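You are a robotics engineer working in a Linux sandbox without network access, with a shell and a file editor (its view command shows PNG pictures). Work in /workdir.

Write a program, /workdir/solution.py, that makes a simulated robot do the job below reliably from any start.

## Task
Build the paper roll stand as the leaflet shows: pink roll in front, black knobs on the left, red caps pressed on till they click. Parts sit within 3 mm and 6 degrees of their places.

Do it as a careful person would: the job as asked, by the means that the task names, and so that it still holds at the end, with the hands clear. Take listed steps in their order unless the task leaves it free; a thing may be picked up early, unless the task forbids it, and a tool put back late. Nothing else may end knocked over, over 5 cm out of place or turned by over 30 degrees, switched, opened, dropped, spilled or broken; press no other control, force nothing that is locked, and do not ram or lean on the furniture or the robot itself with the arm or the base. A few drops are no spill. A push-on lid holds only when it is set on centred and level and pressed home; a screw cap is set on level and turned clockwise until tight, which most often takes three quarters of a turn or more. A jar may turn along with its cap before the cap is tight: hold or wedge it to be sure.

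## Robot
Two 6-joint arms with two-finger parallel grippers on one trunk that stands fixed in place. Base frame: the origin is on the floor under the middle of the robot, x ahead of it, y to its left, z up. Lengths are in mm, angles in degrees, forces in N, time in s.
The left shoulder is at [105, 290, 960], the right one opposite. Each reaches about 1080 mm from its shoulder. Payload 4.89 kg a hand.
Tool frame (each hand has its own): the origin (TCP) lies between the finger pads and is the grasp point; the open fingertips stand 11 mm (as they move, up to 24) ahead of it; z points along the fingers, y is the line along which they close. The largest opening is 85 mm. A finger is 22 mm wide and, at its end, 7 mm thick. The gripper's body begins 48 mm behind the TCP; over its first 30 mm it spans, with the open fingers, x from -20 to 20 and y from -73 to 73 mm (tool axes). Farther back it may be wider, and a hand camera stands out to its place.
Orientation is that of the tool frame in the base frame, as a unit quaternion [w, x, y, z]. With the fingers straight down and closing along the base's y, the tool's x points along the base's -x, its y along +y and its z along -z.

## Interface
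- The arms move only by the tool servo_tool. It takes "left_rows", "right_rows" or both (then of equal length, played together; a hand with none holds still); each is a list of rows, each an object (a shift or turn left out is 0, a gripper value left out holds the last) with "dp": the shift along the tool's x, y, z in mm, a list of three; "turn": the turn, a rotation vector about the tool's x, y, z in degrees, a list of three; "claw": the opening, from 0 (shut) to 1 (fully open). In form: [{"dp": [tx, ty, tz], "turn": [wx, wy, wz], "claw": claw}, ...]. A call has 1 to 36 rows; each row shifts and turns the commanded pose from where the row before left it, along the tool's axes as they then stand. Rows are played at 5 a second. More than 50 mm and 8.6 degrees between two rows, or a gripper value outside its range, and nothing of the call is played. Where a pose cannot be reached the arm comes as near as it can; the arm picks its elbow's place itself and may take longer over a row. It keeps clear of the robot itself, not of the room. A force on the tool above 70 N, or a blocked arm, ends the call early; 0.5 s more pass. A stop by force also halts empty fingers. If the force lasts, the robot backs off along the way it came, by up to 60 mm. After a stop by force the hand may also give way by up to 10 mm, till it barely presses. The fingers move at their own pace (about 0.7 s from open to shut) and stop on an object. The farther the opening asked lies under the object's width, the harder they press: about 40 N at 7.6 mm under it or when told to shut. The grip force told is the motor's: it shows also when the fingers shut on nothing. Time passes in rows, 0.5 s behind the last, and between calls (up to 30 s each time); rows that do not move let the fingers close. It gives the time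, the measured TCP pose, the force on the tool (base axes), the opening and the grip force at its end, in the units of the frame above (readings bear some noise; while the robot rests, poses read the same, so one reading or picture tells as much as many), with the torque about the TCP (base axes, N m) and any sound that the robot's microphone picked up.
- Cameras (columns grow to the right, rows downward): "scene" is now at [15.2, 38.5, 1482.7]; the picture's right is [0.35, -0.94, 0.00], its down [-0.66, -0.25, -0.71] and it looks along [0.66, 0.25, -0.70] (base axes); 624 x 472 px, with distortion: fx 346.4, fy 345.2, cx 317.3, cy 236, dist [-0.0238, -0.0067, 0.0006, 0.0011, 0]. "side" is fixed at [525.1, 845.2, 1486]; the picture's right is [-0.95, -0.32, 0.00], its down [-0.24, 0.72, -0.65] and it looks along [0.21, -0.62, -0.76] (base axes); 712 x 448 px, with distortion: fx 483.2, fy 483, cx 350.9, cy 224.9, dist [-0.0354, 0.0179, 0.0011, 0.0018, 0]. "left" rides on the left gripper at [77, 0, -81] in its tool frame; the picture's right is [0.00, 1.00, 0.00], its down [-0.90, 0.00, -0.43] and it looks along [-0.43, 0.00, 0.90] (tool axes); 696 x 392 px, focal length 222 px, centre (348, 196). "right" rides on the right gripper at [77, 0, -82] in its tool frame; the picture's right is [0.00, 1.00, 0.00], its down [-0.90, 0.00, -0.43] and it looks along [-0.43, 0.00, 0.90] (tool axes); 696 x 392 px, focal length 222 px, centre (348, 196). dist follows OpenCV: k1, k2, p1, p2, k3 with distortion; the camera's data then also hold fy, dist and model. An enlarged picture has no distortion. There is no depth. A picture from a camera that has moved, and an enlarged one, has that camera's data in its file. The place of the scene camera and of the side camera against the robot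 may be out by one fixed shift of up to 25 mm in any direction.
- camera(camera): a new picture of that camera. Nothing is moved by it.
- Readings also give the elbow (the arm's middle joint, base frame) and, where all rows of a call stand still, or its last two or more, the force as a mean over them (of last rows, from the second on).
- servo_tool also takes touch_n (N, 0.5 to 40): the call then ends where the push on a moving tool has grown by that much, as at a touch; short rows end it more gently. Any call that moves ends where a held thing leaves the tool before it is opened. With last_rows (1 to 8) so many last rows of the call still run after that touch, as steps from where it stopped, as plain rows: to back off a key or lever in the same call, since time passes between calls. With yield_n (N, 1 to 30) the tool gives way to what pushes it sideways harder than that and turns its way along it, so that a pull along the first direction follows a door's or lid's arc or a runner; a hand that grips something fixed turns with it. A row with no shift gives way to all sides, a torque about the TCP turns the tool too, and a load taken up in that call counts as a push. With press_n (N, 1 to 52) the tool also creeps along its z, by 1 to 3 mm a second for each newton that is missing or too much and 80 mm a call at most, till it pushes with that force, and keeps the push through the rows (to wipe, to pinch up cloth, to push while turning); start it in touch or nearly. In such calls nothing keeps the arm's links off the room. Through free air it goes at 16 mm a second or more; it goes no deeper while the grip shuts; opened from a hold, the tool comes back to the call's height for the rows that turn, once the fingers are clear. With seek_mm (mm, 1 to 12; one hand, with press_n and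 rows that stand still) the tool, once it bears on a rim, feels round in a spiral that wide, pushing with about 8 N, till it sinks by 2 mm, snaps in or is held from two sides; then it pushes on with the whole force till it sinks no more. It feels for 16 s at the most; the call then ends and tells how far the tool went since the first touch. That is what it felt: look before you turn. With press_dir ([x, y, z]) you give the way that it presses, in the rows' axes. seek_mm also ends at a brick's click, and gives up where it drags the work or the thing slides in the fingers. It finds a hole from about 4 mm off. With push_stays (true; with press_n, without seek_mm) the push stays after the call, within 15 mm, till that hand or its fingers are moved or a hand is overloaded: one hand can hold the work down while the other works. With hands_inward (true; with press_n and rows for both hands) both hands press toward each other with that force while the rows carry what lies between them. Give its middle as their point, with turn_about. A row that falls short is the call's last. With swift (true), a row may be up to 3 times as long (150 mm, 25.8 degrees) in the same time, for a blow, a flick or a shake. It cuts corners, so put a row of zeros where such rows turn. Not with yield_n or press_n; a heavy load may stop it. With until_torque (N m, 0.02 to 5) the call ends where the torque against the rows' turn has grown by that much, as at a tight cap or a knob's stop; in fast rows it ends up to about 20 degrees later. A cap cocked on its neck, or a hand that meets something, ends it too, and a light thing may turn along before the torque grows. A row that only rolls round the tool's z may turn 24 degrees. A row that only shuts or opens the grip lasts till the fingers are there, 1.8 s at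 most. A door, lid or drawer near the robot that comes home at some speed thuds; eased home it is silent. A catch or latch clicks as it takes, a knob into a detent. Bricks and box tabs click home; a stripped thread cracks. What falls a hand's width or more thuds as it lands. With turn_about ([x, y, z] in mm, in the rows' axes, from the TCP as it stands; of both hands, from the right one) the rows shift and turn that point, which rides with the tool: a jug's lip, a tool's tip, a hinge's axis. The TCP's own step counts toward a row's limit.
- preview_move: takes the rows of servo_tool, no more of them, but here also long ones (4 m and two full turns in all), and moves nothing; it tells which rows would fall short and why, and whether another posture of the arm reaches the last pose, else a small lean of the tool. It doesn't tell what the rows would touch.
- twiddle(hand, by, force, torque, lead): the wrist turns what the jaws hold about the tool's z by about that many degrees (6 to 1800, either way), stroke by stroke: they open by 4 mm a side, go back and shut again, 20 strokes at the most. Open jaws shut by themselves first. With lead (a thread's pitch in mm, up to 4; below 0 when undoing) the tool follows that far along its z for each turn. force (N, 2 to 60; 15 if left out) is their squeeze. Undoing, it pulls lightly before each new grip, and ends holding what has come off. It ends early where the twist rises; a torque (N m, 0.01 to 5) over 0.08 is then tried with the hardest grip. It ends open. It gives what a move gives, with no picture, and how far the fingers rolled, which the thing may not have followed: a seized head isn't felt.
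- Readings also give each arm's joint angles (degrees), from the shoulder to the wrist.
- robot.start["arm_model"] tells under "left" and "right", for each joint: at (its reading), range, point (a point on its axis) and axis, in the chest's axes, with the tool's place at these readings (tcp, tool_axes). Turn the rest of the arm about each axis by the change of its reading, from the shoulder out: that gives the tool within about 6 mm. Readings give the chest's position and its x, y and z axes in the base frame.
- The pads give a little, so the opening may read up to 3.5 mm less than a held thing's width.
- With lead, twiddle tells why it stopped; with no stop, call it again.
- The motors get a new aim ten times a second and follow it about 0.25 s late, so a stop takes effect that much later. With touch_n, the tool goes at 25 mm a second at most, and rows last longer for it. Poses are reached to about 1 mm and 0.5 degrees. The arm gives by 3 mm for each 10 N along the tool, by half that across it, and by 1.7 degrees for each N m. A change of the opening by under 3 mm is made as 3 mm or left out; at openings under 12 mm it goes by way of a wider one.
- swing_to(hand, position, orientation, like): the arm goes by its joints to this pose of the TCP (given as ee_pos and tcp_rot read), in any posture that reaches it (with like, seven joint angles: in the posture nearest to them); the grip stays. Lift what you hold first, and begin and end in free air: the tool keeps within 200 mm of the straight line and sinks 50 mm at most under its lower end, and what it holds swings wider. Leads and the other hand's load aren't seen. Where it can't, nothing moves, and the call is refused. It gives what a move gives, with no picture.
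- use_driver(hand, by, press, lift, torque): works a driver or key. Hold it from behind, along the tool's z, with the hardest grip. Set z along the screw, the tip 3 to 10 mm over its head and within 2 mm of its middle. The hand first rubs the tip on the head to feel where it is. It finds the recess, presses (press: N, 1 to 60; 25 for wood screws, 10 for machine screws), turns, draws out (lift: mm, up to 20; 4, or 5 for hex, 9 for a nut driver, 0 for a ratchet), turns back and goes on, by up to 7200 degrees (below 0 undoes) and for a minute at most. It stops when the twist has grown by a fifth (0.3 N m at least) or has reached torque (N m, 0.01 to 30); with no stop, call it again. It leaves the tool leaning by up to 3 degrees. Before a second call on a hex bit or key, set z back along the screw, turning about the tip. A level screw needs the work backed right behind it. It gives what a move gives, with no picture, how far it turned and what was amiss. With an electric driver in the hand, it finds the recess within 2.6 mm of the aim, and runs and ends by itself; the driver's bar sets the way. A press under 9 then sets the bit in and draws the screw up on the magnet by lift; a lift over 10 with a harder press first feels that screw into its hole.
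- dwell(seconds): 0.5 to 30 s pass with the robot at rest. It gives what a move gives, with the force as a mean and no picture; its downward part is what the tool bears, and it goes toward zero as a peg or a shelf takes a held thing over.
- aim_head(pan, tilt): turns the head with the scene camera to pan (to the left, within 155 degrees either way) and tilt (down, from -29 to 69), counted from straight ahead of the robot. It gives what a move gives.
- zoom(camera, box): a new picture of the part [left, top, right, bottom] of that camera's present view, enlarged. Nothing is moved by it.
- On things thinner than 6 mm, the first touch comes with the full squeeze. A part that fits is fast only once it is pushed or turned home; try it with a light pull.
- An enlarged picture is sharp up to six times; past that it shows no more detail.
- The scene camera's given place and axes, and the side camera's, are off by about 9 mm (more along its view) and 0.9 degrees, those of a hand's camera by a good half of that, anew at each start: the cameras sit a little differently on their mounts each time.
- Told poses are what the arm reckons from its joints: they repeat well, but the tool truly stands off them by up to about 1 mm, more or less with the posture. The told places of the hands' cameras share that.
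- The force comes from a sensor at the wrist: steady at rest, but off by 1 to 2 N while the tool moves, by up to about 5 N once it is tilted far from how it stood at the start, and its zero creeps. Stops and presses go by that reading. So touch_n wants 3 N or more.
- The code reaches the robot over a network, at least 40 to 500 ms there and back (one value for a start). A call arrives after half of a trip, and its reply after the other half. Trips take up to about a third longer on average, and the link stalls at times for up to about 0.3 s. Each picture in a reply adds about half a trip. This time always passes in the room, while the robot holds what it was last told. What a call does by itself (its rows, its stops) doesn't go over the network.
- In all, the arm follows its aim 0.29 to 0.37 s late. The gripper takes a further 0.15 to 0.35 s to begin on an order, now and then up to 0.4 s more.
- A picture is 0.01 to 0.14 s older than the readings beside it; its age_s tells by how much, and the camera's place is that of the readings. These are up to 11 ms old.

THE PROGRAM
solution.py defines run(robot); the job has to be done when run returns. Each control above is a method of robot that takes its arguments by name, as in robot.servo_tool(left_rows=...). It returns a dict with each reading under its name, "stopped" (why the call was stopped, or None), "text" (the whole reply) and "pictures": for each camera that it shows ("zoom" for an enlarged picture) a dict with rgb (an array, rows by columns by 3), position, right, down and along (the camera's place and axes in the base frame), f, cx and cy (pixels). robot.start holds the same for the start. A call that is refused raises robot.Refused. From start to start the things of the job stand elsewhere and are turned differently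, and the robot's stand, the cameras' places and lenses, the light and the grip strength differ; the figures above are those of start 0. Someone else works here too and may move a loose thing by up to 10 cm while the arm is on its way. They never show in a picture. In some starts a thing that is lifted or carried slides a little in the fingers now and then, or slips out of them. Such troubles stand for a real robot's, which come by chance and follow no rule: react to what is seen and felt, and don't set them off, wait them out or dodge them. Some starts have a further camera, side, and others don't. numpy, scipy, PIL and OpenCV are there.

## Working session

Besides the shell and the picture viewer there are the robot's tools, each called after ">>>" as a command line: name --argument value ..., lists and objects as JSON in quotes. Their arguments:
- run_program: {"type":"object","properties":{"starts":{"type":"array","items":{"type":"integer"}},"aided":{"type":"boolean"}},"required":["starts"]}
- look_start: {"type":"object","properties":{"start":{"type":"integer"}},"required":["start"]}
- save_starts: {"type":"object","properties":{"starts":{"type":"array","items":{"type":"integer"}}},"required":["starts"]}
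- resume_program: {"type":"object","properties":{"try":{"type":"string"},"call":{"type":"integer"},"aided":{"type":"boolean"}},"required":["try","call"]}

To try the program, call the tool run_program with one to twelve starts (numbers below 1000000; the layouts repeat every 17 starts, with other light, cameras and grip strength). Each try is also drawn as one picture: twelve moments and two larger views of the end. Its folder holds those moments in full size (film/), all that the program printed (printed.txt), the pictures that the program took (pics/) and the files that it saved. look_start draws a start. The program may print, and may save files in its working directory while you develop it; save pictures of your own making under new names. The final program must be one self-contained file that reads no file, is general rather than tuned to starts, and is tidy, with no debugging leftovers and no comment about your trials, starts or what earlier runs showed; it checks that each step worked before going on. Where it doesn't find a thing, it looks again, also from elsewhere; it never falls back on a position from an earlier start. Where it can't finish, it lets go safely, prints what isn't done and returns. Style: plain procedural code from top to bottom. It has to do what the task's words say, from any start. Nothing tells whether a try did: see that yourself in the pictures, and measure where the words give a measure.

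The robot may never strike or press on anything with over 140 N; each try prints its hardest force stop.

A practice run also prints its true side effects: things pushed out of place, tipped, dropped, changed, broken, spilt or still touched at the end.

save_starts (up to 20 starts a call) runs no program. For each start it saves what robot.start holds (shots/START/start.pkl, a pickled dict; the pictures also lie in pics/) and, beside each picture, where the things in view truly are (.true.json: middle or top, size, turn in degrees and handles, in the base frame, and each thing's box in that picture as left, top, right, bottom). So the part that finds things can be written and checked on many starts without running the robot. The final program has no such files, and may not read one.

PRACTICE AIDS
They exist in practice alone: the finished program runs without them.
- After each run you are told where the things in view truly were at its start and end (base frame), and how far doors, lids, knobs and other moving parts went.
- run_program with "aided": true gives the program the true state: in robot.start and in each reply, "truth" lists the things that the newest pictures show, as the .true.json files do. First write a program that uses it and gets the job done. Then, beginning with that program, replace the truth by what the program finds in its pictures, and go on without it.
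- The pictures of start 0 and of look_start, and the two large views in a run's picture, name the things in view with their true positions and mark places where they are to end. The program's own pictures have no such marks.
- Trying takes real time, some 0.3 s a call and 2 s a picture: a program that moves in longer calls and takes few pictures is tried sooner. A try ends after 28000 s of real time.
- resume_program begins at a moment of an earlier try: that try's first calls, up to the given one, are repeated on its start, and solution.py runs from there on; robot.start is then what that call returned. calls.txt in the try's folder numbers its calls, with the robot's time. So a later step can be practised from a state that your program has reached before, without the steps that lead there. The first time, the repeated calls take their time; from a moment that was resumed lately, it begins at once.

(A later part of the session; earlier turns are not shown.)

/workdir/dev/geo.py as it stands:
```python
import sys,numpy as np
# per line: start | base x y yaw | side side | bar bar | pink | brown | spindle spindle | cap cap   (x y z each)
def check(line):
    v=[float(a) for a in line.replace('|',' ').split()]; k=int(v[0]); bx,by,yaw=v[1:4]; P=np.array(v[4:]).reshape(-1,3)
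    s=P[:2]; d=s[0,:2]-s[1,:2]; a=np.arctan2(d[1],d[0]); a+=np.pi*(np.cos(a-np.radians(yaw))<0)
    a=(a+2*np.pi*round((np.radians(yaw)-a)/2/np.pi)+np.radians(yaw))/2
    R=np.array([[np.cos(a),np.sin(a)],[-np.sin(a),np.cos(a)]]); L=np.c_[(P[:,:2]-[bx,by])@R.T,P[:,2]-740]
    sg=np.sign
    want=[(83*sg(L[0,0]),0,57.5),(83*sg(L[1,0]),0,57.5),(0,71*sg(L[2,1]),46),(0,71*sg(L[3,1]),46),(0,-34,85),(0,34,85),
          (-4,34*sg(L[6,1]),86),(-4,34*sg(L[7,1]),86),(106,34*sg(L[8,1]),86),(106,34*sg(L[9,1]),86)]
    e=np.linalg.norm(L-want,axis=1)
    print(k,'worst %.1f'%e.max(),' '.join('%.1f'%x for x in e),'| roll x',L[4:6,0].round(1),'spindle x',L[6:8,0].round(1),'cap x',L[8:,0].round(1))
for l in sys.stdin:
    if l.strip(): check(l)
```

View /workdir/pics/end033.png

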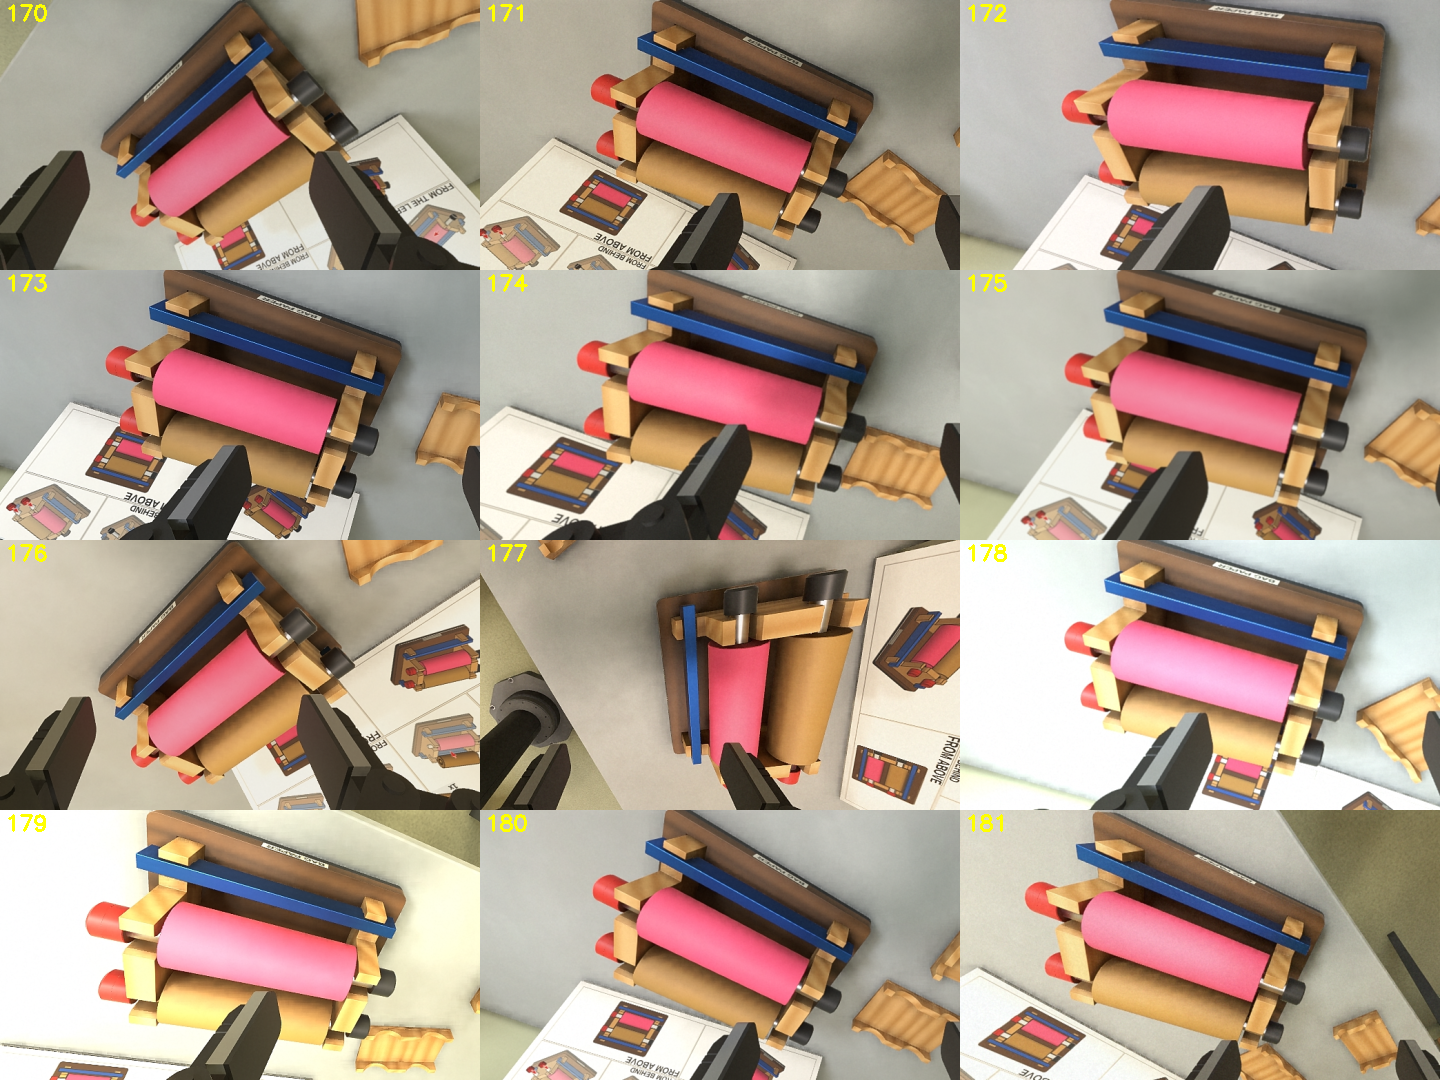

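>>> run_program --starts '[182,183,184,185,186,189,194,196,197,198,199,203]'

```text
start 182: the program ran to its end; ended at 1128 s after 442 calls; force stops 0; side effects: none; picture: runs/034_start182/film.png
truly, at the start (base frame, mm): roll stand base middle [863.0, 204.0, 752.0], turned -3.0 degrees; slotted side middle [769.0, 36.0, 787.0], turned -85.0 degrees; notched bar middle [653.0, 201.0, 751.0], turned -91.0 degrees; slotted side middle [723.0, -18.0, 787.0], turned -85.0 degrees; notched bar middle [698.0, 227.0, 751.0], turned -83.0 degrees; pink bag paper roll middle [861.0, 463.0, 775.0], turned -81.0 degrees; spindle middle [686.0, 493.0, 762.0], turned 0.0 degrees; brown bag paper roll middle [873.0, 389.0, 775.0], turned -81.0 degrees; spindle middle [734.0, 493.0, 762.0], turned -179.0 degrees; spindle cap middle [677.0, -86.0, 751.0], turned -100.0 degrees; spindle cap middle [898.0, -40.0, 751.0], turned -90.0 degrees; blue sleeve middle [667.0, -245.0, 774.0], turned -90.0 degrees; spindle rest middle [710.0, 493.0, 751.0], turned 0.0 degrees; pink sleeve middle [755.0, -245.0, 774.0], turned -90.0 degrees; plain tube middle [667.0, -330.0, 787.0], turned -90.0 degrees; plain tube middle [755.0, -330.0, 787.0], turned -90.0 degrees
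truly, at the end (base frame, mm): roll stand base middle [808.0, 163.0, 752.0], turned -75.0 degrees; slotted side middle [788.0, 244.0, 797.0], turned 105.0 degrees; notched bar middle [740.0, 146.0, 786.0], turned -75.0 degrees; slotted side middle [830.0, 83.0, 797.0], turned 105.0 degrees; notched bar middle [877.0, 182.0, 786.0], turned -75.0 degrees; pink bag paper roll middle [776.0, 155.0, 824.0], turned -165.0 degrees; spindle middle [775.0, 159.0, 826.0], turned -165.0 degrees; brown bag paper roll middle [842.0, 173.0, 824.0], turned -165.0 degrees; spindle middle [841.0, 177.0, 826.0], turned -165.0 degrees; spindle cap middle [803.0, 53.0, 826.0], turned -165.0 degrees; spindle cap middle [869.0, 70.0, 826.0], turned -165.0 degrees; pink sleeve middle [755.0, -245.0, 774.0], turned -90.0 degrees; blue sleeve middle [667.0, -245.0, 774.0], turned -90.0 degrees; green sleeve middle [843.0, -245.0, 774.0], turned -90.0 degrees; plain tube middle [667.0, -330.0, 787.0], turned -90.0 degrees; roll cradle middle [867.0, 427.0, 750.0], turned -81.0 degrees
build_in: side 1 is not seen as it should lie in the fingers
build_in: the fingers met something on their way to bar 1
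The stand is built.

start 183: the program ran to its end; ended at 816 s after 354 calls; force stops 0; side effects: none; picture: runs/034_start183/film.png
truly, at the start (base frame, mm): roll stand base middle [867.0, 220.0, 752.0], turned -93.0 degrees; slotted side middle [773.0, 51.0, 787.0], turned -84.0 degrees; notched bar middle [638.0, 193.0, 751.0], turned -82.0 degrees; slotted side middle [753.0, -1.0, 787.0], turned -94.0 degrees; notched bar middle [716.0, 228.0, 751.0], turned -86.0 degrees; pink bag paper roll middle [870.0, 472.0, 775.0], turned -93.0 degrees; spindle middle [689.0, 478.0, 762.0], turned -9.0 degrees; brown bag paper roll middle [867.0, 397.0, 775.0], turned -93.0 degrees; spindle middle [737.0, 470.0, 762.0], turned 172.0 degrees; spindle cap middle [634.0, -87.0, 751.0], turned -105.0 degrees; spindle cap middle [773.0, -73.0, 751.0], turned 26.0 degrees; blue sleeve middle [667.0, -245.0, 774.0], turned -90.0 degrees; pink sleeve middle [755.0, -245.0, 774.0], turned -90.0 degrees; plain tube middle [667.0, -330.0, 787.0], turned -90.0 degrees; green sleeve middle [843.0, -245.0, 774.0], turned -90.0 degrees; plain tube middle [755.0, -330.0, 787.0], turned -90.0 degrees
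truly, at the end (base frame, mm): roll stand base middle [867.0, 220.0, 752.0], turned -93.0 degrees; slotted side middle [872.0, 302.0, 797.0], turned -93.0 degrees; notched bar middle [797.0, 223.0, 786.0], turned -93.0 degrees; slotted side middle [863.0, 137.0, 797.0], turned -93.0 degrees; notched bar middle [938.0, 216.0, 786.0], turned -93.0 degrees; pink bag paper roll middle [834.0, 221.0, 824.0], turned 177.0 degrees; spindle middle [834.0, 225.0, 826.0], turned -3.0 degrees; brown bag paper roll middle [901.0, 217.0, 824.0], turned 177.0 degrees; spindle middle [901.0, 222.0, 826.0], turned 177.0 degrees; spindle cap middle [828.0, 115.0, 826.0], turned 177.0 degrees; spindle cap middle [895.0, 113.0, 826.0], turned -3.0 degrees; roll cradle middle [869.0, 434.0, 750.0], turned -93.0 degrees; spindle rest middle [713.0, 474.0, 751.0], turned -9.0 degrees; paper roll stand leaflet middle [1131.0, 147.0, 873.0], turned -94.0 degrees; plain tube middle [667.0, -330.0, 787.0], turned -90.0 degrees; blue sleeve middle [667.0, -245.0, 774.0], turned -90.0 degrees
The stand is built.

start 184: the program ran to its end; ended at 708 s after 314 calls; force stops 0; side effects: none; picture: runs/034_start184/film.png
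truly, at the start (base frame, mm): roll stand base middle [889.0, 197.0, 752.0], turned -88.0 degrees; slotted side middle [796.0, 35.0, 787.0], turned -90.0 degrees; notched bar middle [697.0, 188.0, 751.0], turned -90.0 degrees; slotted side middle [824.0, -13.0, 787.0], turned -89.0 degrees; notched bar middle [742.0, 173.0, 751.0], turned -94.0 degrees; pink bag paper roll middle [893.0, 490.0, 775.0], turned -63.0 degrees; spindle middle [723.0, 491.0, 762.0], turned -2.0 degrees; brown bag paper roll middle [927.0, 423.0, 775.0], turned -63.0 degrees; spindle middle [771.0, 489.0, 762.0], turned 179.0 degrees; spindle cap middle [700.0, -31.0, 751.0], turned -113.0 degrees; spindle cap middle [885.0, -93.0, 751.0], turned 99.0 degrees; spindle rest middle [747.0, 490.0, 751.0], turned -2.0 degrees; blue sleeve middle [717.0, -245.0, 774.0], turned -90.0 degrees; pink sleeve middle [805.0, -245.0, 774.0], turned -90.0 degrees; plain tube middle [717.0, -330.0, 787.0], turned -90.0 degrees; plain tube middle [805.0, -330.0, 787.0], turned -90.0 degrees
truly, at the end (base frame, mm): roll stand base middle [889.0, 197.0, 752.0], turned -88.0 degrees; slotted side middle [886.0, 280.0, 797.0], turned -88.0 degrees; notched bar middle [819.0, 193.0, 786.0], turned -88.0 degrees; slotted side middle [893.0, 114.0, 797.0], turned -88.0 degrees; notched bar middle [961.0, 200.0, 786.0], turned 92.0 degrees; pink bag paper roll middle [856.0, 195.0, 824.0], turned -178.0 degrees; spindle middle [856.0, 200.0, 826.0], turned 2.0 degrees; brown bag paper roll middle [924.0, 197.0, 824.0], turned -177.0 degrees; spindle middle [924.0, 203.0, 826.0], turned -177.0 degrees; spindle cap middle [860.0, 90.0, 826.0], turned -178.0 degrees; spindle cap middle [929.0, 93.0, 826.0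], turned 3.0 degrees; pink sleeve middle [805.0, -245.0, 774.0], turned -90.0 degrees; green sleeve middle [893.0, -245.0, 774.0], turned -90.0 degrees; blue sleeve middle [717.0, -245.0, 774.0], turned -90.0 degrees; roll cradle middle [910.0, 457.0, 750.0], turned -63.0 degrees; paper roll stand leaflet middle [1194.0, 293.0, 873.0], turned -84.0 degrees
The stand is built.

start 185: the program ran to its end; ended at 734 s after 359 calls; force stops 0; side effects: none; picture: runs/034_start185/film.png
truly, at the start (base frame, mm): roll stand base middle [821.0, 201.0, 752.0], turned -93.0 degrees; slotted side middle [750.0, 47.0, 787.0], turned -94.0 degrees; notched bar middle [648.0, 220.0, 751.0], turned -91.0 degrees; slotted side middle [755.0, -14.0, 787.0], turned -90.0 degrees; notched bar middle [692.0, 220.0, 751.0], turned -90.0 degrees; pink bag paper roll middle [827.0, 478.0, 775.0], turned -91.0 degrees; spindle middle [665.0, 462.0, 762.0], turned -4.0 degrees; brown bag paper roll middle [825.0, 403.0, 775.0], turned -91.0 degrees; spindle middle [713.0, 459.0, 762.0], turned 177.0 degrees; spindle cap middle [740.0, -82.0, 751.0], turned -16.0 degrees; spindle cap middle [910.0, -44.0, 751.0], turned -157.0 degrees; blue sleeve middle [667.0, -245.0, 774.0], turned -90.0 degrees; spindle rest middle [689.0, 461.0, 751.0], turned -4.0 degrees; pink sleeve middle [755.0, -245.0, 774.0], turned -90.0 degrees; plain tube middle [667.0, -330.0, 787.0], turned -90.0 degrees; plain tube middle [755.0, -330.0, 787.0], turned -90.0 degrees
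truly, at the end (base frame, mm): roll stand base middle [821.0, 201.0, 752.0], turned -93.0 degrees; slotted side middle [826.0, 284.0, 797.0], turned -93.0 degrees; notched bar middle [751.0, 205.0, 786.0], turned -93.0 degrees; slotted side middle [817.0, 118.0, 797.0], turned -93.0 degrees; notched bar middle [892.0, 197.0, 786.0], turned -93.0 degrees; pink bag paper roll middle [787.0, 202.0, 824.0], turned 177.0 degrees; spindle middle [788.0, 207.0, 826.0], turned 177.0 degrees; brown bag paper roll middle [856.0, 198.0, 824.0], turned 177.0 degrees; spindle middle [856.0, 203.0, 826.0], turned 177.0 degrees; spindle cap middle [781.0, 97.0, 826.0], turned -3.0 degrees; spindle cap middle [850.0, 93.0, 826.0], turned 177.0 degrees; paper roll stand leaflet middle [1105.0, 172.0, 873.0], turned -104.0 degrees; green sleeve middle [843.0, -245.0, 774.0], turned -90.0 degrees; pink sleeve middle [755.0, -245.0, 774.0], turned -90.0 degrees; plain tube middle [667.0, -330.0, 787.0], turned -90.0 degrees; blue sleeve middle [667.0, -245.0, 774.0], turned -90.0 degrees
The stand is built.

start 186: the program ran to its end; ended at 860 s after 355 calls; force stops 0; side effects: none; picture: runs/034_start186/film.png
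truly, at the start (base frame, mm): roll stand base middle [748.0, -498.0, 752.0], turned -133.0 degrees; slotted side middle [612.0, -614.0, 787.0], turned -128.0 degrees; notched bar middle [624.0, -335.0, 751.0], turned -137.0 degrees; slotted side middle [525.0, -622.0, 787.0], turned -134.0 degrees; notched bar middle [603.0, -457.0, 751.0], turned -133.0 degrees; pink bag paper roll middle [1011.0, -367.0, 775.0], turned -148.0 degrees; spindle middle [871.0, -195.0, 762.0], turned -29.0 degrees; brown bag paper roll middle [947.0, -407.0, 775.0], turned -148.0 degrees; spindle middle [913.0, -218.0, 762.0], turned 152.0 degrees; spindle cap middle [462.0, -725.0, 751.0], turned -101.0 degrees; spindle cap middle [547.0, -754.0, 751.0], turned -139.0 degrees; blue sleeve middle [298.0, -716.0, 774.0], turned -135.0 degrees; pink sleeve middle [361.0, -778.0, 774.0], turned -135.0 degrees; plain tube middle [238.0, -776.0, 787.0], turned -135.0 degrees; plain tube middle [301.0, -838.0, 787.0], turned -135.0 degrees; green sleeve middle [423.0, -840.0, 774.0], turned -135.0 degrees
truly, at the end (base frame, mm): roll stand base middle [663.0, -419.0, 752.0], turned -133.0 degrees; slotted side middle [720.0, -358.0, 797.0], turned -133.0 degrees; notched bar middle [611.0, -370.0, 786.0], turned -133.0 degrees; slotted side middle [607.0, -480.0, 797.0], turned -133.0 degrees; notched bar middle [715.0, -467.0, 786.0], turned -133.0 degrees; pink bag paper roll middle [639.0, -396.0, 824.0], turned 137.0 degrees; spindle middle [641.0, -394.0, 826.0], turned 137.0 degrees; brown bag paper roll middle [687.0, -443.0, 824.0], turned 137.0 degrees; spindle middle [691.0, -439.0, 826.0], turned 137.0 degrees; spindle cap middle [615.0, -520.0, 826.0], turned 137.0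 degrees; spindle cap middle [566.0, -475.0, 826.0], turned 137.0 degrees; paper roll stand leaflet middle [812.0, -748.0, 873.0], turned -137.0 degrees; pink sleeve middle [361.0, -778.0, 774.0], turned -135.0 degrees; blue sleeve middle [298.0, -716.0, 774.0], turned -135.0 degrees; green sleeve middle [423.0, -840.0, 774.0], turned -135.0 degrees
The stand is built.

start 189: the program ran to its end; ended at 1009 s after 411 calls; force stops 0; side effects: none; picture: runs/034_start189/film.png
truly, at the start (base frame, mm): roll stand base middle [911.0, 187.0, 752.0], turned 0.0 degrees; slotted side middle [832.0, 25.0, 787.0], turned -90.0 degrees; notched bar middle [681.0, 123.0, 751.0], turned -92.0 degrees; slotted side middle [782.0, -10.0, 787.0], turned -90.0 degrees; notched bar middle [735.0, 189.0, 751.0], turned -97.0 degrees; pink bag paper roll middle [902.0, 508.0, 775.0], turned -97.0 degrees; spindle middle [735.0, 453.0, 762.0], turned -1.0 degrees; brown bag paper roll middle [893.0, 434.0, 775.0], turned -97.0 degrees; spindle middle [783.0, 452.0, 762.0], turned 180.0 degrees; spindle cap middle [712.0, -85.0, 751.0], turned 149.0 degrees; spindle cap middle [872.0, -76.0, 751.0], turned 67.0 degrees; spindle rest middle [759.0, 452.0, 751.0], turned -1.0 degrees; blue sleeve middle [717.0, -245.0, 774.0], turned -90.0 degrees; pink sleeve middle [805.0, -245.0, 774.0], turned -90.0 degrees; plain tube middle [717.0, -330.0, 787.0], turned -90.0 degrees
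truly, at the end (base frame, mm): roll stand base middle [836.0, 179.0, 752.0], turned -76.0 degrees; slotted side middle [816.0, 259.0, 797.0], turned 104.0 degrees; notched bar middle [767.0, 162.0, 786.0], turned -76.0 degrees; slotted side middle [856.0, 98.0, 797.0], turned 104.0 degrees; notched bar middle [905.0, 196.0, 786.0], turned -76.0 degrees; pink bag paper roll middle [804.0, 169.0, 824.0], turned -166.0 degrees; spindle middle [803.0, 175.0, 826.0], turned 14.0 degrees; brown bag paper roll middle [870.0, 187.0, 824.0], turned -166.0 degrees; spindle middle [868.0, 192.0, 826.0], turned -166.0 degrees; spindle cap middle [830.0, 68.0, 826.0], turned 14.0 degrees; spindle cap middle [895.0, 85.0, 826.0], turned 14.0 degrees; paper roll stand leaflet middle [1177.0, 161.0, 873.0], turned -98.0 degrees; green sleeve middle [893.0, -245.0, 774.0], turned -90.0 degrees; pink sleeve middle [805.0, -245.0, 774.0], turned -90.0 degrees; blue sleeve middle [717.0, -245.0, 774.0], turned -90.0 degrees; plain tube middle [893.0, -330.0, 787.0], turned -90.0 degrees
The stand is built.

start 194: the program ran to its end; ended at 982 s after 388 calls; force stops 0; side effects: none; picture: runs/034_start194/film.png
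truly, at the start (base frame, mm): roll stand base middle [876.0, 218.0, 752.0], turned -98.0 degrees; slotted side middle [764.0, 53.0, 787.0], turned -95.0 degrees; notched bar middle [654.0, 244.0, 751.0], turned -94.0 degrees; slotted side middle [747.0, -26.0, 787.0], turned -88.0 degrees; notched bar middle [699.0, 224.0, 751.0], turned -94.0 degrees; pink bag paper roll middle [937.0, 498.0, 775.0], turned -104.0 degrees; spindle middle [687.0, 492.0, 762.0], turned 13.0 degrees; brown bag paper roll middle [919.0, 426.0, 775.0], turned -104.0 degrees; spindle middle [734.0, 503.0, 762.0], turned -166.0 degrees; spindle cap middle [690.0, -102.0, 751.0], turned -75.0 degrees; spindle cap middle [891.0, 16.0, 751.0], turned -102.0 degrees; blue sleeve middle [667.0, -245.0, 774.0], turned -90.0 degrees; pink sleeve middle [755.0, -245.0, 774.0], turned -90.0 degrees; plain tube middle [667.0, -330.0, 787.0], turned -90.0 degrees; green sleeve middle [843.0, -245.0, 774.0], turned -90.0 degrees; plain tube middle [755.0, -330.0, 787.0], turned -90.0 degrees
truly, at the end (base frame, mm): roll stand base middle [858.0, 220.0, 752.0], turned -101.0 degrees; slotted side middle [874.0, 301.0, 797.0], turned -101.0 degrees; notched bar middle [789.0, 234.0, 786.0], turned 79.0 degrees; slotted side middle [842.0, 139.0, 797.0], turned -101.0 degrees; notched bar middle [928.0, 206.0, 786.0], turned 79.0 degrees; pink bag paper roll middle [824.0, 226.0, 824.0], turned 169.0 degrees; spindle middle [825.0, 231.0, 826.0], turned 169.0 degrees; brown bag paper roll middle [891.0, 214.0, 824.0], turned 169.0 degrees; spindle middle [891.0, 215.0, 826.0], turned 169.0 degrees; spindle cap middle [804.0, 123.0, 826.0], turned 169.0 degrees; spindle cap middle [870.0,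 107.0, 826.0], turned 169.0 degrees; spindle rest middle [711.0, 498.0, 751.0], turned 13.0 degrees; paper roll stand leaflet middle [1119.0, 97.0, 873.0], turned -92.0 degrees; roll cradle middle [928.0, 462.0, 750.0], turned -104.0 degrees; plain tube middle [667.0, -330.0, 787.0], turned -90.0 degrees; pink sleeve middle [755.0, -245.0, 774.0], turned -90.0 degrees
The stand is built.

start 196: the program ran to its end; ended at 911 s after 397 calls; force stops 0; side effects: none; picture: runs/034_start196/film.png
truly, at the start (base frame, mm): roll stand base middle [699.0, -476.0, 752.0], turned -134.0 degrees; slotted side middle [555.0, -552.0, 787.0], turned -138.0 degrees; notched bar middle [648.0, -252.0, 751.0], turned -127.0 degrees; slotted side middle [548.0, -645.0, 787.0], turned -152.0 degrees; notched bar middle [626.0, -353.0, 751.0], turned -141.0 degrees; pink bag paper roll middle [935.0, -337.0, 775.0], turned -123.0 degrees; spindle middle [848.0, -153.0, 762.0], turned -38.0 degrees; brown bag paper roll middle [894.0, -400.0, 775.0], turned -123.0 degrees; spindle middle [886.0, -183.0, 762.0], turned 143.0 degrees; spindle cap middle [367.0, -630.0, 751.0], turned 12.0 degrees; spindle cap middle [483.0, -713.0, 751.0], turned -29.0 degrees; blue sleeve middle [263.0, -680.0, 774.0], turned -135.0 degrees; pink sleeve middle [325.0, -742.0, 774.0], turned -135.0 degrees
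truly, at the end (base frame, mm): roll stand base middle [628.0, -425.0, 752.0], turned -134.0 degrees; slotted side middle [685.0, -365.0, 797.0], turned -134.0 degrees; notched bar middle [576.0, -375.0, 786.0], turned -134.0 degrees; slotted side middle [570.0, -484.0, 797.0], turned -134.0 degrees; notched bar middle [679.0, -474.0, 786.0], turned -134.0 degrees; pink bag paper roll middle [603.0, -401.0, 824.0], turned 136.0 degrees; spindle middle [605.0, -398.0, 826.0], turned 136.0 degrees; brown bag paper roll middle [652.0, -448.0, 824.0], turned 136.0 degrees; spindle middle [655.0, -445.0, 826.0], turned 136.0 degrees; spindle cap middle [529.0, -477.0, 826.0], turned -44.0 degrees; spindle cap middle [578.0, -524.0, 826.0], turned -44.0 degrees; pink sleeve middle [325.0, -742.0, 774.0], turned -135.0 degrees; blue sleeve middle [263.0, -680.0, 774.0], turned -135.0 degrees; green sleeve middle [387.0, -805.0, 774.0], turned -135.0 degrees; paper roll stand leaflet middle [846.0, -758.0, 873.0], turned -135.0 degrees; plain tube middle [265.0, -803.0, 787.0], turned -135.0 degrees
press_cap: cap 2 is not where it was
The stand is built.

start 197: the program ran to its end; ended at 1024 s after 400 calls; force stops 0; side effects: none; picture: runs/034_start197/film.png
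truly, at the start (base frame, mm): roll stand base middle [903.0, 218.0, 752.0], turned -98.0 degrees; slotted side middle [849.0, 53.0, 787.0], turned -82.0 degrees; notched bar middle [692.0, 170.0, 751.0], turned -88.0 degrees; slotted side middle [788.0, -11.0, 787.0], turned -91.0 degrees; notched bar middle [749.0, 267.0, 751.0], turned -95.0 degrees; pink bag paper roll middle [908.0, 526.0, 775.0], turned -91.0 degrees; spindle middle [742.0, 511.0, 762.0], turned 4.0 degrees; brown bag paper roll middle [906.0, 451.0, 775.0], turned -91.0 degrees; spindle middle [790.0, 515.0, 762.0], turned -175.0 degrees; spindle cap middle [797.0, -122.0, 751.0], turned -68.0 degrees; spindle cap middle [932.0, -58.0, 751.0], turned -161.0 degrees; blue sleeve middle [717.0, -245.0, 774.0], turned -90.0 degrees; pink sleeve middle [805.0, -245.0, 774.0], turned -90.0 degrees; plain tube middle [717.0, -330.0, 787.0], turned -90.0 degrees; spindle rest middle [766.0, 513.0, 751.0], turned 4.0 degrees
truly, at the end (base frame, mm): roll stand base middle [885.0, 234.0, 752.0], turned -95.0 degrees; slotted side middle [892.0, 317.0, 797.0], turned -95.0 degrees; notched bar middle [814.0, 240.0, 786.0], turned 85.0 degrees; slotted side middle [878.0, 151.0, 797.0], turned -95.0 degrees; notched bar middle [956.0, 228.0, 786.0], turned -95.0 degrees; pink bag paper roll middle [851.0, 236.0, 824.0], turned 175.0 degrees; spindle middle [852.0, 242.0, 826.0], turned -5.0 degrees; brown bag paper roll middle [919.0, 231.0, 824.0], turned 175.0 degrees; spindle middle [920.0, 235.0, 826.0], turned 175.0 degrees; spindle cap middle [842.0, 132.0, 826.0], turned 175.0 degrees; spindle cap middle [910.0, 126.0, 826.0], turned 175.0 degrees; spindle rest middle [768.0, 513.0,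 751.0], turned 4.0 degrees; plain tube middle [717.0, -330.0, 787.0], turned -90.0 degrees
build_in: side 1 slipped out of the fingers
hang_rolls: brown roll slipped out of the fingers
The stand is built.

start 198: the program ran to its end; ended at 897 s after 397 calls; force stops 0; side effects: none; picture: runs/034_start198/film.png
truly, at the start (base frame, mm): roll stand base middle [763.0, -521.0, 752.0], turned -45.0 degrees; slotted side middle [590.0, -590.0, 787.0], turned -148.0 degrees; notched bar middle [544.0, -431.0, 751.0], turned -127.0 degrees; slotted side middle [511.0, -595.0, 787.0], turned -135.0 degrees; notched bar middle [652.0, -415.0, 751.0], turned -142.0 degrees; pink bag paper roll middle [968.0, -376.0, 775.0], turned -142.0 degrees; spindle middle [806.0, -206.0, 762.0], turned -53.0 degrees; brown bag paper roll middle [909.0, -422.0, 775.0], turned -142.0 degrees; spindle middle [836.0, -245.0, 762.0], turned 128.0 degrees; spindle cap middle [477.0, -629.0, 751.0], turned -135.0 degrees; spindle cap middle [510.0, -670.0, 751.0], turned 92.0 degrees; blue sleeve middle [298.0, -716.0, 774.0], turned -135.0 degrees; pink sleeve middle [361.0, -778.0, 774.0], turned -135.0 degrees; green sleeve middle [423.0, -840.0, 774.0], turned -135.0 degrees; plain tube middle [238.0, -776.0, 787.0], turned -135.0 degrees; plain tube middle [301.0, -838.0, 787.0], turned -135.0 degrees
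truly, at the end (base frame, mm): roll stand base middle [671.0, -471.0, 752.0], turned -107.0 degrees; slotted side middle [696.0, -392.0, 797.0], turned -107.0 degrees; notched bar middle [739.0, -492.0, 786.0], turned 72.0 degrees; slotted side middle [646.0, -550.0, 797.0], turned -107.0 degrees; notched bar middle [603.0, -449.0, 786.0], turned 73.0 degrees; pink bag paper roll middle [638.0, -462.0, 824.0], turned 163.0 degrees; spindle middle [640.0, -456.0, 826.0], turned -17.0 degrees; brown bag paper roll middle [703.0, -481.0, 824.0], turned 163.0 degrees; spindle middle [705.0, -476.0, 826.0], turned 163.0 degrees; spindle cap middle [607.0, -561.0, 826.0], turned 163.0 degrees; spindle cap middle [672.0, -581.0, 826.0], turned 163.0 degrees; pink sleeve middle [361.0, -778.0, 774.0], turned -135.0 degrees; blue sleeve middle [298.0, -716.0, 774.0], turned -135.0 degrees; green sleeve middle [423.0, -840.0, 774.0], turned -135.0 degrees; plain tube middle [301.0, -838.0, 787.0], turned -135.0 degrees; plain tube middle [238.0, -776.0, 787.0], turned -135.0 degrees
The stand is built.

start 199: the program ran to its end; ended at 1156 s after 480 calls; force stops 0; side effects: none; picture: runs/034_start199/film.png
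truly, at the start (base frame, mm): roll stand base middle [863.0, 204.0, 752.0], turned -3.0 degrees; slotted side middle [769.0, 36.0, 787.0], turned -85.0 degrees; notched bar middle [653.0, 201.0, 751.0], turned -91.0 degrees; slotted side middle [723.0, -18.0, 787.0], turned -85.0 degrees; notched bar middle [698.0, 227.0, 751.0], turned -83.0 degrees; pink bag paper roll middle [861.0, 463.0, 775.0], turned -81.0 degrees; spindle middle [686.0, 493.0, 762.0], turned 0.0 degrees; brown bag paper roll middle [873.0, 389.0, 775.0], turned -81.0 degrees; spindle middle [734.0, 493.0, 762.0], turned -179.0 degrees; spindle cap middle [677.0, -86.0, 751.0], turned -100.0 degrees; spindle cap middle [898.0, -40.0, 751.0], turned -90.0 degrees; blue sleeve middle [667.0, -245.0, 774.0], turned -90.0 degrees; pink sleeve middle [755.0, -245.0, 774.0], turned -90.0 degrees; plain tube middle [667.0, -330.0, 787.0], turned -90.0 degrees; spindle rest middle [710.0, 493.0, 751.0], turned 0.0 degrees
truly, at the end (base frame, mm): roll stand base middle [808.0, 161.0, 752.0], turned -78.0 degrees; slotted side middle [791.0, 243.0, 797.0], turned 102.0 degrees; notched bar middle [738.0, 148.0, 786.0], turned -79.0 degrees; slotted side middle [824.0, 80.0, 797.0], turned 102.0 degrees; notched bar middle [877.0, 176.0, 786.0], turned 101.0 degrees; pink bag paper roll middle [775.0, 154.0, 824.0], turned 11.0 degrees; spindle middle [774.0, 157.0, 826.0], turned 11.0 degrees; brown bag paper roll middle [841.0, 168.0, 824.0], turned -169.0 degrees; spindle middle [841.0, 172.0, 826.0], turned -169.0 degrees; spindle cap middle [796.0, 50.0, 826.0], turned -169.0 degrees; spindle cap middle [862.0, 64.0, 826.0], turned -169.0 degrees; green sleeve middle [843.0, -245.0,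 774.0], turned -90.0 degrees; pink sleeve middle [755.0, -245.0, 774.0], turned -90.0 degrees; paper roll stand leaflet middle [1148.0, 162.0, 873.0], turned -80.0 degrees; blue sleeve middle [667.0, -245.0, 774.0], turned -90.0 degrees; plain tube middle [843.0, -330.0, 787.0], turned -90.0 degrees
build_in: bar 2 slipped out of the fingers
hang_rolls: pink roll slipped out of the fingers
The stand is built.

start 203: the program ran to its end; ended at 902 s after 409 calls; force stops 0; side effects: none; picture: runs/034_start203/film.png
truly, at the start (base frame, mm): roll stand base middle [748.0, -498.0, 752.0], turned -133.0 degrees; slotted side middle [612.0, -614.0, 787.0], turned -128.0 degrees; notched bar middle [624.0, -335.0, 751.0], turned -137.0 degrees; slotted side middle [525.0, -622.0, 787.0], turned -134.0 degrees; notched bar middle [603.0, -457.0, 751.0], turned -133.0 degrees; pink bag paper roll middle [1011.0, -367.0, 775.0], turned -148.0 degrees; spindle middle [871.0, -195.0, 762.0], turned -29.0 degrees; brown bag paper roll middle [947.0, -407.0, 775.0], turned -148.0 degrees; spindle middle [913.0, -218.0, 762.0], turned 152.0 degrees; spindle cap middle [462.0, -725.0, 751.0], turned -101.0 degrees; spindle cap middle [547.0, -754.0, 751.0], turned -139.0 degrees; plain tube middle [301.0, -838.0, 787.0], turned -135.0 degrees; pink sleeve middle [361.0, -778.0, 774.0], turned -135.0 degrees; plain tube middle [238.0, -776.0, 787.0], turned -135.0 degrees; blue sleeve middle [298.0, -716.0, 774.0], turned -135.0 degrees; plain tube middle [363.0, -900.0, 787.0], turned -135.0 degrees
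truly, at the end (base frame, mm): roll stand base middle [664.0, -419.0, 752.0], turned -133.0 degrees; slotted side middle [720.0, -357.0, 797.0], turned -133.0 degrees; notched bar middle [611.0, -371.0, 786.0], turned -132.0 degrees; slotted side middle [608.0, -480.0, 797.0], turned -133.0 degrees; notched bar middle [716.0, -467.0, 786.0], turned -132.0 degrees; pink bag paper roll middle [639.0, -396.0, 824.0], turned 138.0 degrees; spindle middle [643.0, -392.0, 826.0], turned -42.0 degrees; brown bag paper roll middle [689.0, -441.0, 824.0], turned 138.0 degrees; spindle middle [692.0, -438.0, 826.0], turned 138.0 degrees; spindle cap middle [569.0, -473.0, 826.0], turned 138.0 degrees; spindle cap middle [618.0, -520.0, 826.0], turned 138.0 degrees; paper roll stand leaflet middle [812.0, -748.0, 873.0], turned -137.0 degrees; blue sleeve middle [298.0, -716.0, 774.0], turned -135.0 degrees; pink sleeve middle [361.0, -778.0, 774.0], turned -135.0 degrees; green sleeve middle [423.0, -840.0, 774.0], turned -135.0 degrees
hang_rolls: spindle 2 does not go home
The stand is built.
```

```bash
cd /workdir && python dev/geo.py <<'E'
182 808 163 -75 | 788 244 797 830 83 797 | 740 146 786 877 182 786 | 776 155 824 | 842 173 824 | 775 159 826 841 177 826 | 803 53 826 869 70 826
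183 867 220 -93 | 872 302 797 863 137 797 | 797 223 786 938 216 786 | 834 221 824 | 901 217 824 | 834 225 826 901 222 826 | 828 115 826 895 113 826
184 889 197 -88 | 886 280 797 893 114 797 | 819 193 786 961 200 786 | 856 195 824 | 924 197 824 | 856 200 826 924 203 826 | 860 90 826 929 93 826
185 821 201 -93 | 826 284 797 817 118 797 | 751 205 786 892 197 786 | 787 202 824 | 856 198 824 | 788 207 826 856 203 826 | 781 97 826 850 93 826
186 663 -419 -133 | 720 -358 797 607 -480 797 | 611 -370 786 715 -467 786 | 639 -396 824 | 687 -443 824 | 641 -394 826 691 -439 826 | 615 -520 826 566 -475 826
189 836 179 -76 | 816 259 797 856 98 797 | 767 162 786 905 196 786 | 804 169 824 | 870 187 824 | 803 175 826 868 192 826 | 830 68 826 895 85 826
194 858 220 -101 | 874 301 797 842 139 797 | 789 234 786 928 206 786 | 824 226 824 | 891 214 824 | 825 231 826 891 215 826 | 804 123 826 870 107 826
196 628 -425 -134 | 685 -365 797 570 -484 797 | 576 -375 786 679 -474 786 | 603 -401 824 | 652 -448 824 | 605 -398 826 655 -445 826 | 529 -477 826 578 -524 826
197 885 234 -95 | 892 317 797 878 151 797 | 814 240 786 956 228 786 | 851 236 824 | 919 231 824 | 852 242 826 920 235 826 | 842 132 826 910 126 826
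198 671 -471 -107 | 696 -392 797 646 -550 797 | 739 -492 786 603 -449 786 | 638 -462 824 | 703 -481 824 | 640 -456 826 705 -476 826 | 607 -561 826 672 -581 826
199 808 161 -78 | 791 243 797 824 80 797 | 738 148 786 877 176 786 | 775 154 824 | 841 168 824 | 774 157 826 841 172 826 | 796 50 826 862 64 826
203 664 -419 -133 | 720 -357 797 608 -480 797 | 611 -371 786 716 -467 786 | 639 -396 824 | 689 -441 824 | 643 -392 826 692 -438 826 | 569 -473 826 618 -520 826
E
python - <<'E'
import glob,cv2,numpy as np
ims=[]
for k in [182, 183, 184, 185, 186, 189, 194, 196, 197, 198, 199, 203]:
    f=sorted(glob.glob(f'runs/034_start{k}/pics/*_zoom.png'))[-2]
    im=cv2.resize(cv2.imread(f),(480,270),interpolation=cv2.INTER_AREA); cv2.putText(im,str(k),(5,20),0,.7,(0,255,255),2); ims.append(im)
cv2.imwrite('pics/end034.png',np.vstack([np.hstack(ims[i:i+3]) for i in range(0,12,3)]))
E
tail -40 runs/034_start194/calls.txt | cut -c1-200
```

```text
182 worst 2.0 1.5 1.0 1.3 0.9 1.5 2.0 1.2 1.8 1.4 1.3 | roll x [-0.4 -1. ] spindle x [-4.6 -5.1] cap x [105.1 105.5]
183 worst 1.6 1.2 0.7 1.2 0.2 1.6 1.6 1.1 0.2 1.1 0.7 | roll x [0.8 1.2] spindle x [-3.2 -3.8] cap x [106.9 105.4]
184 worst 2.0 0.5 0.9 1.6 1.1 1.6 1.9 1.2 1.4 0.9 2.0 | roll x [0.7 1.3] spindle x [-4.3 -4.6] cap x [105.8 105.5]
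185 worst 1.9 0.8 0.7 0.9 0.2 1.3 1.9 0.8 0.9 0.4 0.8 | roll x [0.8 1.1] spindle x [-4.2 -3.9] cap x [106.  106.3]
186 worst 1.6 0.7 0.7 0.7 0.3 1.4 1.6 1.1 0.4 0.8 1.5 | roll x [-0.5  1.2] spindle x [-3.3 -4.4] cap x [106.7 107.1]
189 worst 2.3 0.7 0.7 0.2 0.2 2.3 1.4 1.0 0.9 1.4 0.8 | roll x [2.  0.4] spindle x [-4.1 -4.9] cap x [106.3 105.5]
194 worst 2.6 0.7 0.7 0.8 0.5 1.3 1.2 0.7 2.6 0.5 2.6 | roll x [ 0.7 -0.5] spindle x [-4.4 -1.4] cap x [105.6 108.6]
196 worst 1.4 0.9 0.9 1.2 0.3 1.2 1.3 1.4 0.8 1.1 1.2 | roll x [ 0.1 -0.1] spindle x [-3.4 -4.4] cap x [106.2 105.9]
197 worst 1.4 0.6 0.6 0.3 0.3 1.4 1.0 1.2 0.8 0.7 0.6 | roll x [0.9 0.1] spindle x [-5.1 -4. ] cap x [105.3 105.5]
198 worst 1.6 0.7 0.7 0.2 0.9 1.6 1.1 1.1 1.3 1.1 1.3 | roll x [1.2 0. ] spindle x [-5.1 -5.3] cap x [104.9 104.7]
199 worst 1.5 0.9 1.0 1.5 0.8 1.0 1.0 1.0 0.6 0.4 0.8 | roll x [ 0.1 -0.1] spindle x [-3.  -4.1] cap x [106.2 105.9]
203 worst 2.0 1.1 0.6 0.8 0.2 1.0 1.4 1.6 1.1 2.0 0.8 | roll x [ 0.  -0.8] spindle x [-5.6 -5. ] cap x [104.1 105.4]
349 866.9 s servo_tool
350 868.6 s servo_tool
351 870.0 s servo_tool
352 871.8 s servo_tool
353 873.8 s servo_tool
354 882.2 s servo_tool
355 890.3 s servo_tool
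356 896.1 s servo_tool
357 896.3 s zoom
358 900.8 s servo_tool
359 901.1 s zoom
360 906.5 s servo_tool
361 906.8 s zoom
362 911.3 s servo_tool
363 911.5 s zoom
364 914.1 s servo_tool
365 919.3 s servo_tool
366 919.6 s camera
367 921.5 s servo_tool
368 924.1 s servo_tool
369 926.5 s servo_tool
370 928.0 s servo_tool
371 929.4 s servo_tool
372 930.8 s servo_tool
373 932.6 s servo_tool
374 934.6 s servo_tool
375 943.1 s servo_tool
376 951.1 s servo_tool
377 956.9 s servo_tool
378 957.2 s zoom
379 961.6 s servo_tool
380 961.9 s zoom
381 967.4 s servo_tool
382 967.7 s zoom
383 972.1 s servo_tool
384 972.4 s zoom
385 976.3 s servo_tool
386 976.5 s zoom
387 981.6 s servo_tool
388 981.9 s zoom
```

View /workdir/pics/end034.png

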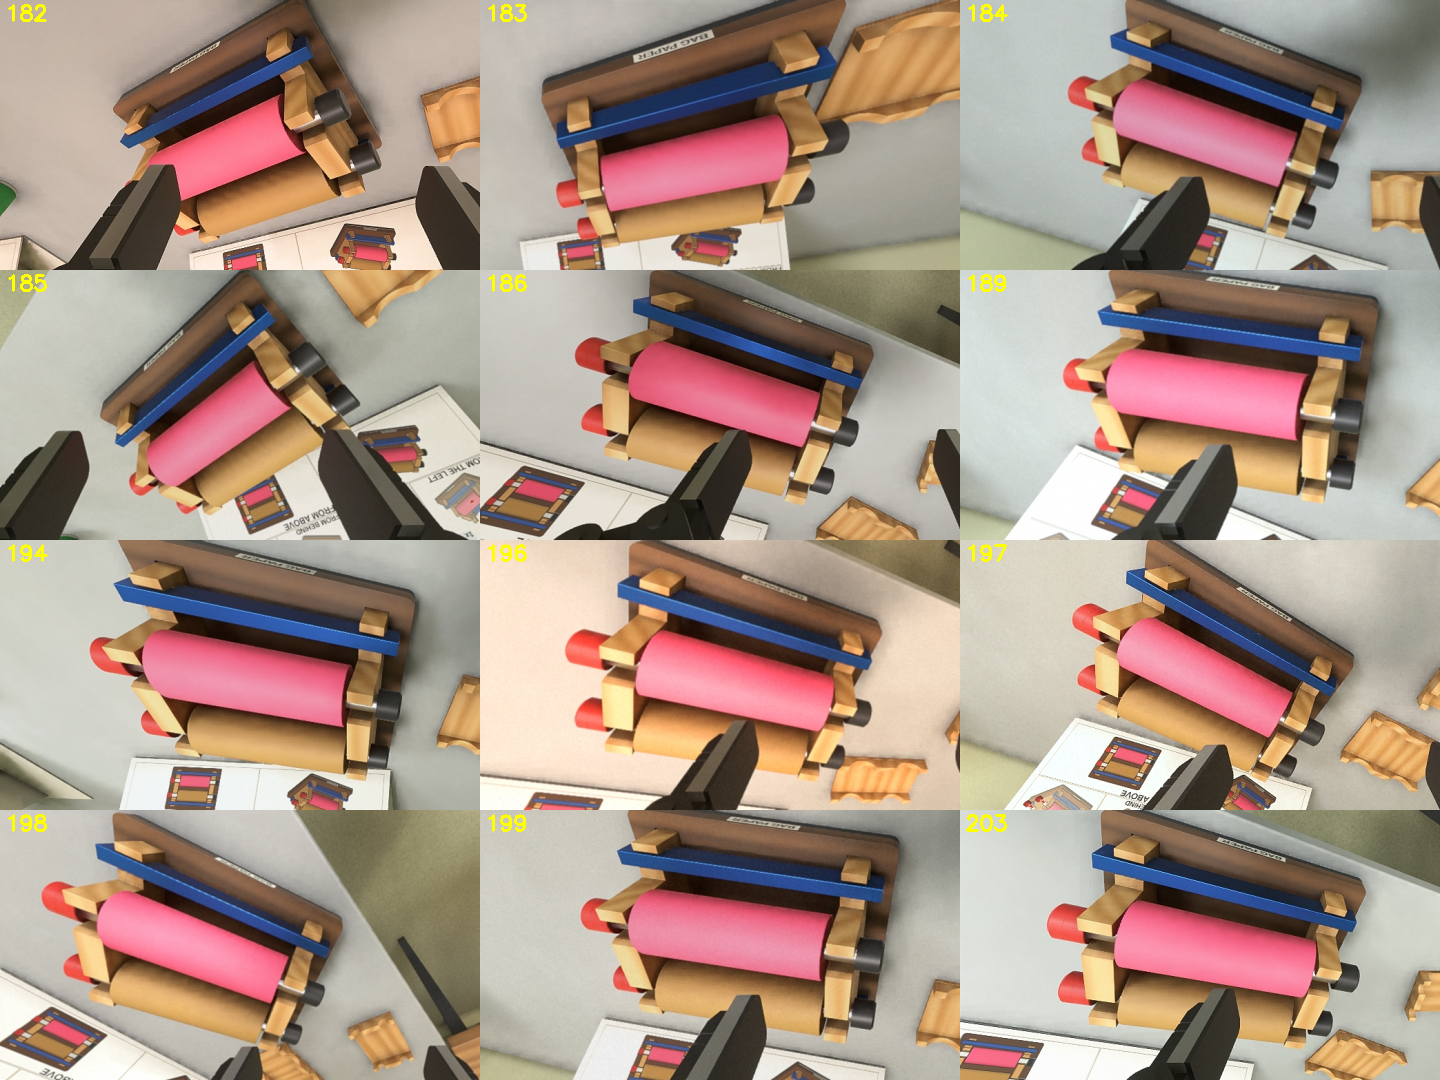

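```bash
cd /workdir && for k in 182 203; do echo == $k; grep -n -E "zoom|camera" runs/034_start$k/calls.txt | awk '{printf "%s:%s%s ", $1, $2, substr($4,1,1)}' | sed 's/[0-9]*:\([0-9]*:\)/\1/g' | fold -w 200; echo; ls runs/034_start$k/pics/*.png | xargs -n1 basename | sed 's/.png//' | tr '\n' ' ' | fold -w 200; echo; done
```

```text
== 182
2:5.0z 3:6.2z 5:10.2c 7:13.4c 9:16.8c 11:20.1c 13:23.1c 15:60.6z 17:66.8z 20:75.6c 28:94.2c 31:102.1c 38:115.4c 40:119.9c 42:123.8c 44:129.2z 46:133.8z 49:150.1c 57:168.8c 63:182.8z 65:187.5z 68:193.8
c 76:213.7c 82:228.2z 84:232.9z 88:245.1c 95:261.1c 97:265.3c 99:269.1c 101:275.8z 103:281.3z 107:295.9c 115:315.4c 127:338.1z 129:343.0z 133:355.0c 141:373.5c 147:386.9z 149:392.0z 152:410.1c 161:429
.7c 163:434.3c 174:461.8c 179:493.3c 187:514.3c 194:528.0c 199:541.5c 205:556.3z 206:557.0c 208:560.9z 209:561.6c 212:568.4z 218:585.8z 226:610.8z 229:619.7c 237:637.9c 243:653.9z 245:657.6z 253:676.2
z 255:680.0z 258:697.0c 266:717.1c 272:728.8c 277:742.4c 285:762.5z 286:763.2c 288:767.0z 289:767.7c 292:773.9z 298:791.2z 306:816.5z 309:826.3c 317:844.0c 323:860.0z 325:863.8z 333:882.4z 335:886.1z 
338:897.6c 340:902.5c 346:918.9c 347:920.1z 369:969.7c 375:985.6c 376:986.8z 402:1041.7z 404:1045.4z 407:1054.5c 417:1075.2z 419:1079.0z 421:1082.9z 423:1086.6z 426:1094.9c 436:1115.9z 438:1119.7z 440
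:1123.6z 442:1127.2z 
000_left 000_right 000_scene 000_side 002_zoom 003_zoom 006_left 009_left 011_left 014_left 016_left 019_zoom 022_zoom 026_left 037_left 041_left 050_left 052_left 055_left 057_zoom 060_zoom 064_left 
074_left 081_zoom 084_zoom 087_left 097_left 104_zoom 106_zoom 111_left 119_left 122_left 124_left 126_zoom 129_zoom 133_left 143_left 156_zoom 158_zoom 163_left 172_left 178_zoom 181_zoom 184_left 19
4_left 196_left 209_left 215_left 223_left 231_left 236_left 243_zoom 244_left 246_zoom 247_left 250_zoom 257_zoom 266_zoom 269_left 277_left 284_zoom 286_zoom 294_zoom 296_zoom 300_left 309_left 315_
left 320_left 329_zoom 330_left 332_zoom 333_left 336_zoom 342_zoom 351_zoom 354_left 363_left 369_zoom 371_zoom 379_zoom 382_zoom 385_right 387_right 393_right 394_zoom 417_right 424_right 425_zoom 4
52_zoom 454_zoom 457_left 467_zoom 469_zoom 471_zoom 473_zoom 477_left 487_zoom 489_zoom 491_zoom 493_zoom 
== 203
2:7.1z 3:7.7z 5:14.3c 7:16.6c 9:19.1c 11:21.4c 13:23.5c 15:58.4z 18:64.5c 26:78.7c 32:89.3z 34:94.1z 37:98.6c 43:109.3c 49:120.2z 51:123.7z 55:132.8c 63:147.4c 69:158.7z 71:163.6z 74:170.3c 80:180.4c 
86:193.0z 88:196.9z 91:228.5c 101:246.9c 106:275.6c 114:291.3c 120:300.4c 125:311.7c 133:330.4z 134:330.6c 136:333.3z 137:333.5c 140:338.5z 146:352.5z 154:373.0z 157:379.8c 165:399.1c 171:413.8z 173:4
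17.1z 181:434.3z 183:437.6z 186:452.2c 194:468.4c 201:479.6c 206:490.5c 214:509.7z 215:509.9c 217:512.8z 218:513.0c 221:517.5z 227:531.2z 235:552.2z 238:559.6c 246:576.9c 252:592.0z 254:595.2z 262:612
.4z 264:615.6z 272:632.3z 274:635.5z 282:652.3z 284:655.5z 287:660.1c 290:666.7c 296:680.4c 297:681.0z 319:726.1c 325:740.1c 326:740.7z 349:789.2z 351:792.4z 359:809.0z 361:812.2z 364:819.7c 374:837.5
z 376:840.6z 378:844.0z 380:847.1z 388:863.7z 390:866.8z 393:874.0c 403:891.8z 405:895.0z 407:898.3z 409:901.5z 
000_left 000_right 000_scene 000_side 003_zoom 004_zoom 007_right 009_right 011_right 014_right 016_right 019_zoom 023_right 033_right 041_zoom 043_zoom 047_right 055_right 062_zoom 065_zoom 070_right
 080_right 087_zoom 089_zoom 093_right 100_right 107_zoom 110_zoom 114_right 125_right 131_right 140_right 147_right 152_right 162_zoom 163_right 165_zoom 166_right 169_zoom 176_zoom 185_zoom 188_righ
t 197_right 204_zoom 206_zoom 215_zoom 217_zoom 221_right 229_right 237_right 242_right 251_zoom 252_right 254_zoom 255_right 258_zoom 264_zoom 273_zoom 276_right 285_right 291_zoom 293_zoom 302_zoom 
304_zoom 312_zoom 315_zoom 323_zoom 325_zoom 328_right 331_right 338_right 339_zoom 362_right 368_right 369_zoom 394_zoom 396_zoom 404_zoom 406_zoom 409_right 420_zoom 422_zoom 424_zoom 426_zoom 434_z
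oom 436_zoom 439_right 450_zoom 452_zoom 454_zoom 456_zoom 
```

```bash
cd /workdir && python - <<'E'
import glob,cv2,numpy as np
ims=[]
for k,ns in ((182,'026 037 041 050 052 055 111 119 122'),(203,'291 293 302 304 312 315 323 325 328')):
  for n in ns.split():
    f=glob.glob(f'runs/034_start{k}/pics/{n}_*.png')[0]
    im=cv2.resize(cv2.imread(f),(480,270),interpolation=cv2.INTER_AREA); cv2.putText(im,f'{k} {n}',(5,20),0,.7,(0,0,255),2); ims.append(im)
cv2.imwrite('pics/odd034.png',np.vstack([np.hstack(ims[i:i+3]) for i in range(0,18,3)]))
E
```

```text
(no output)
```

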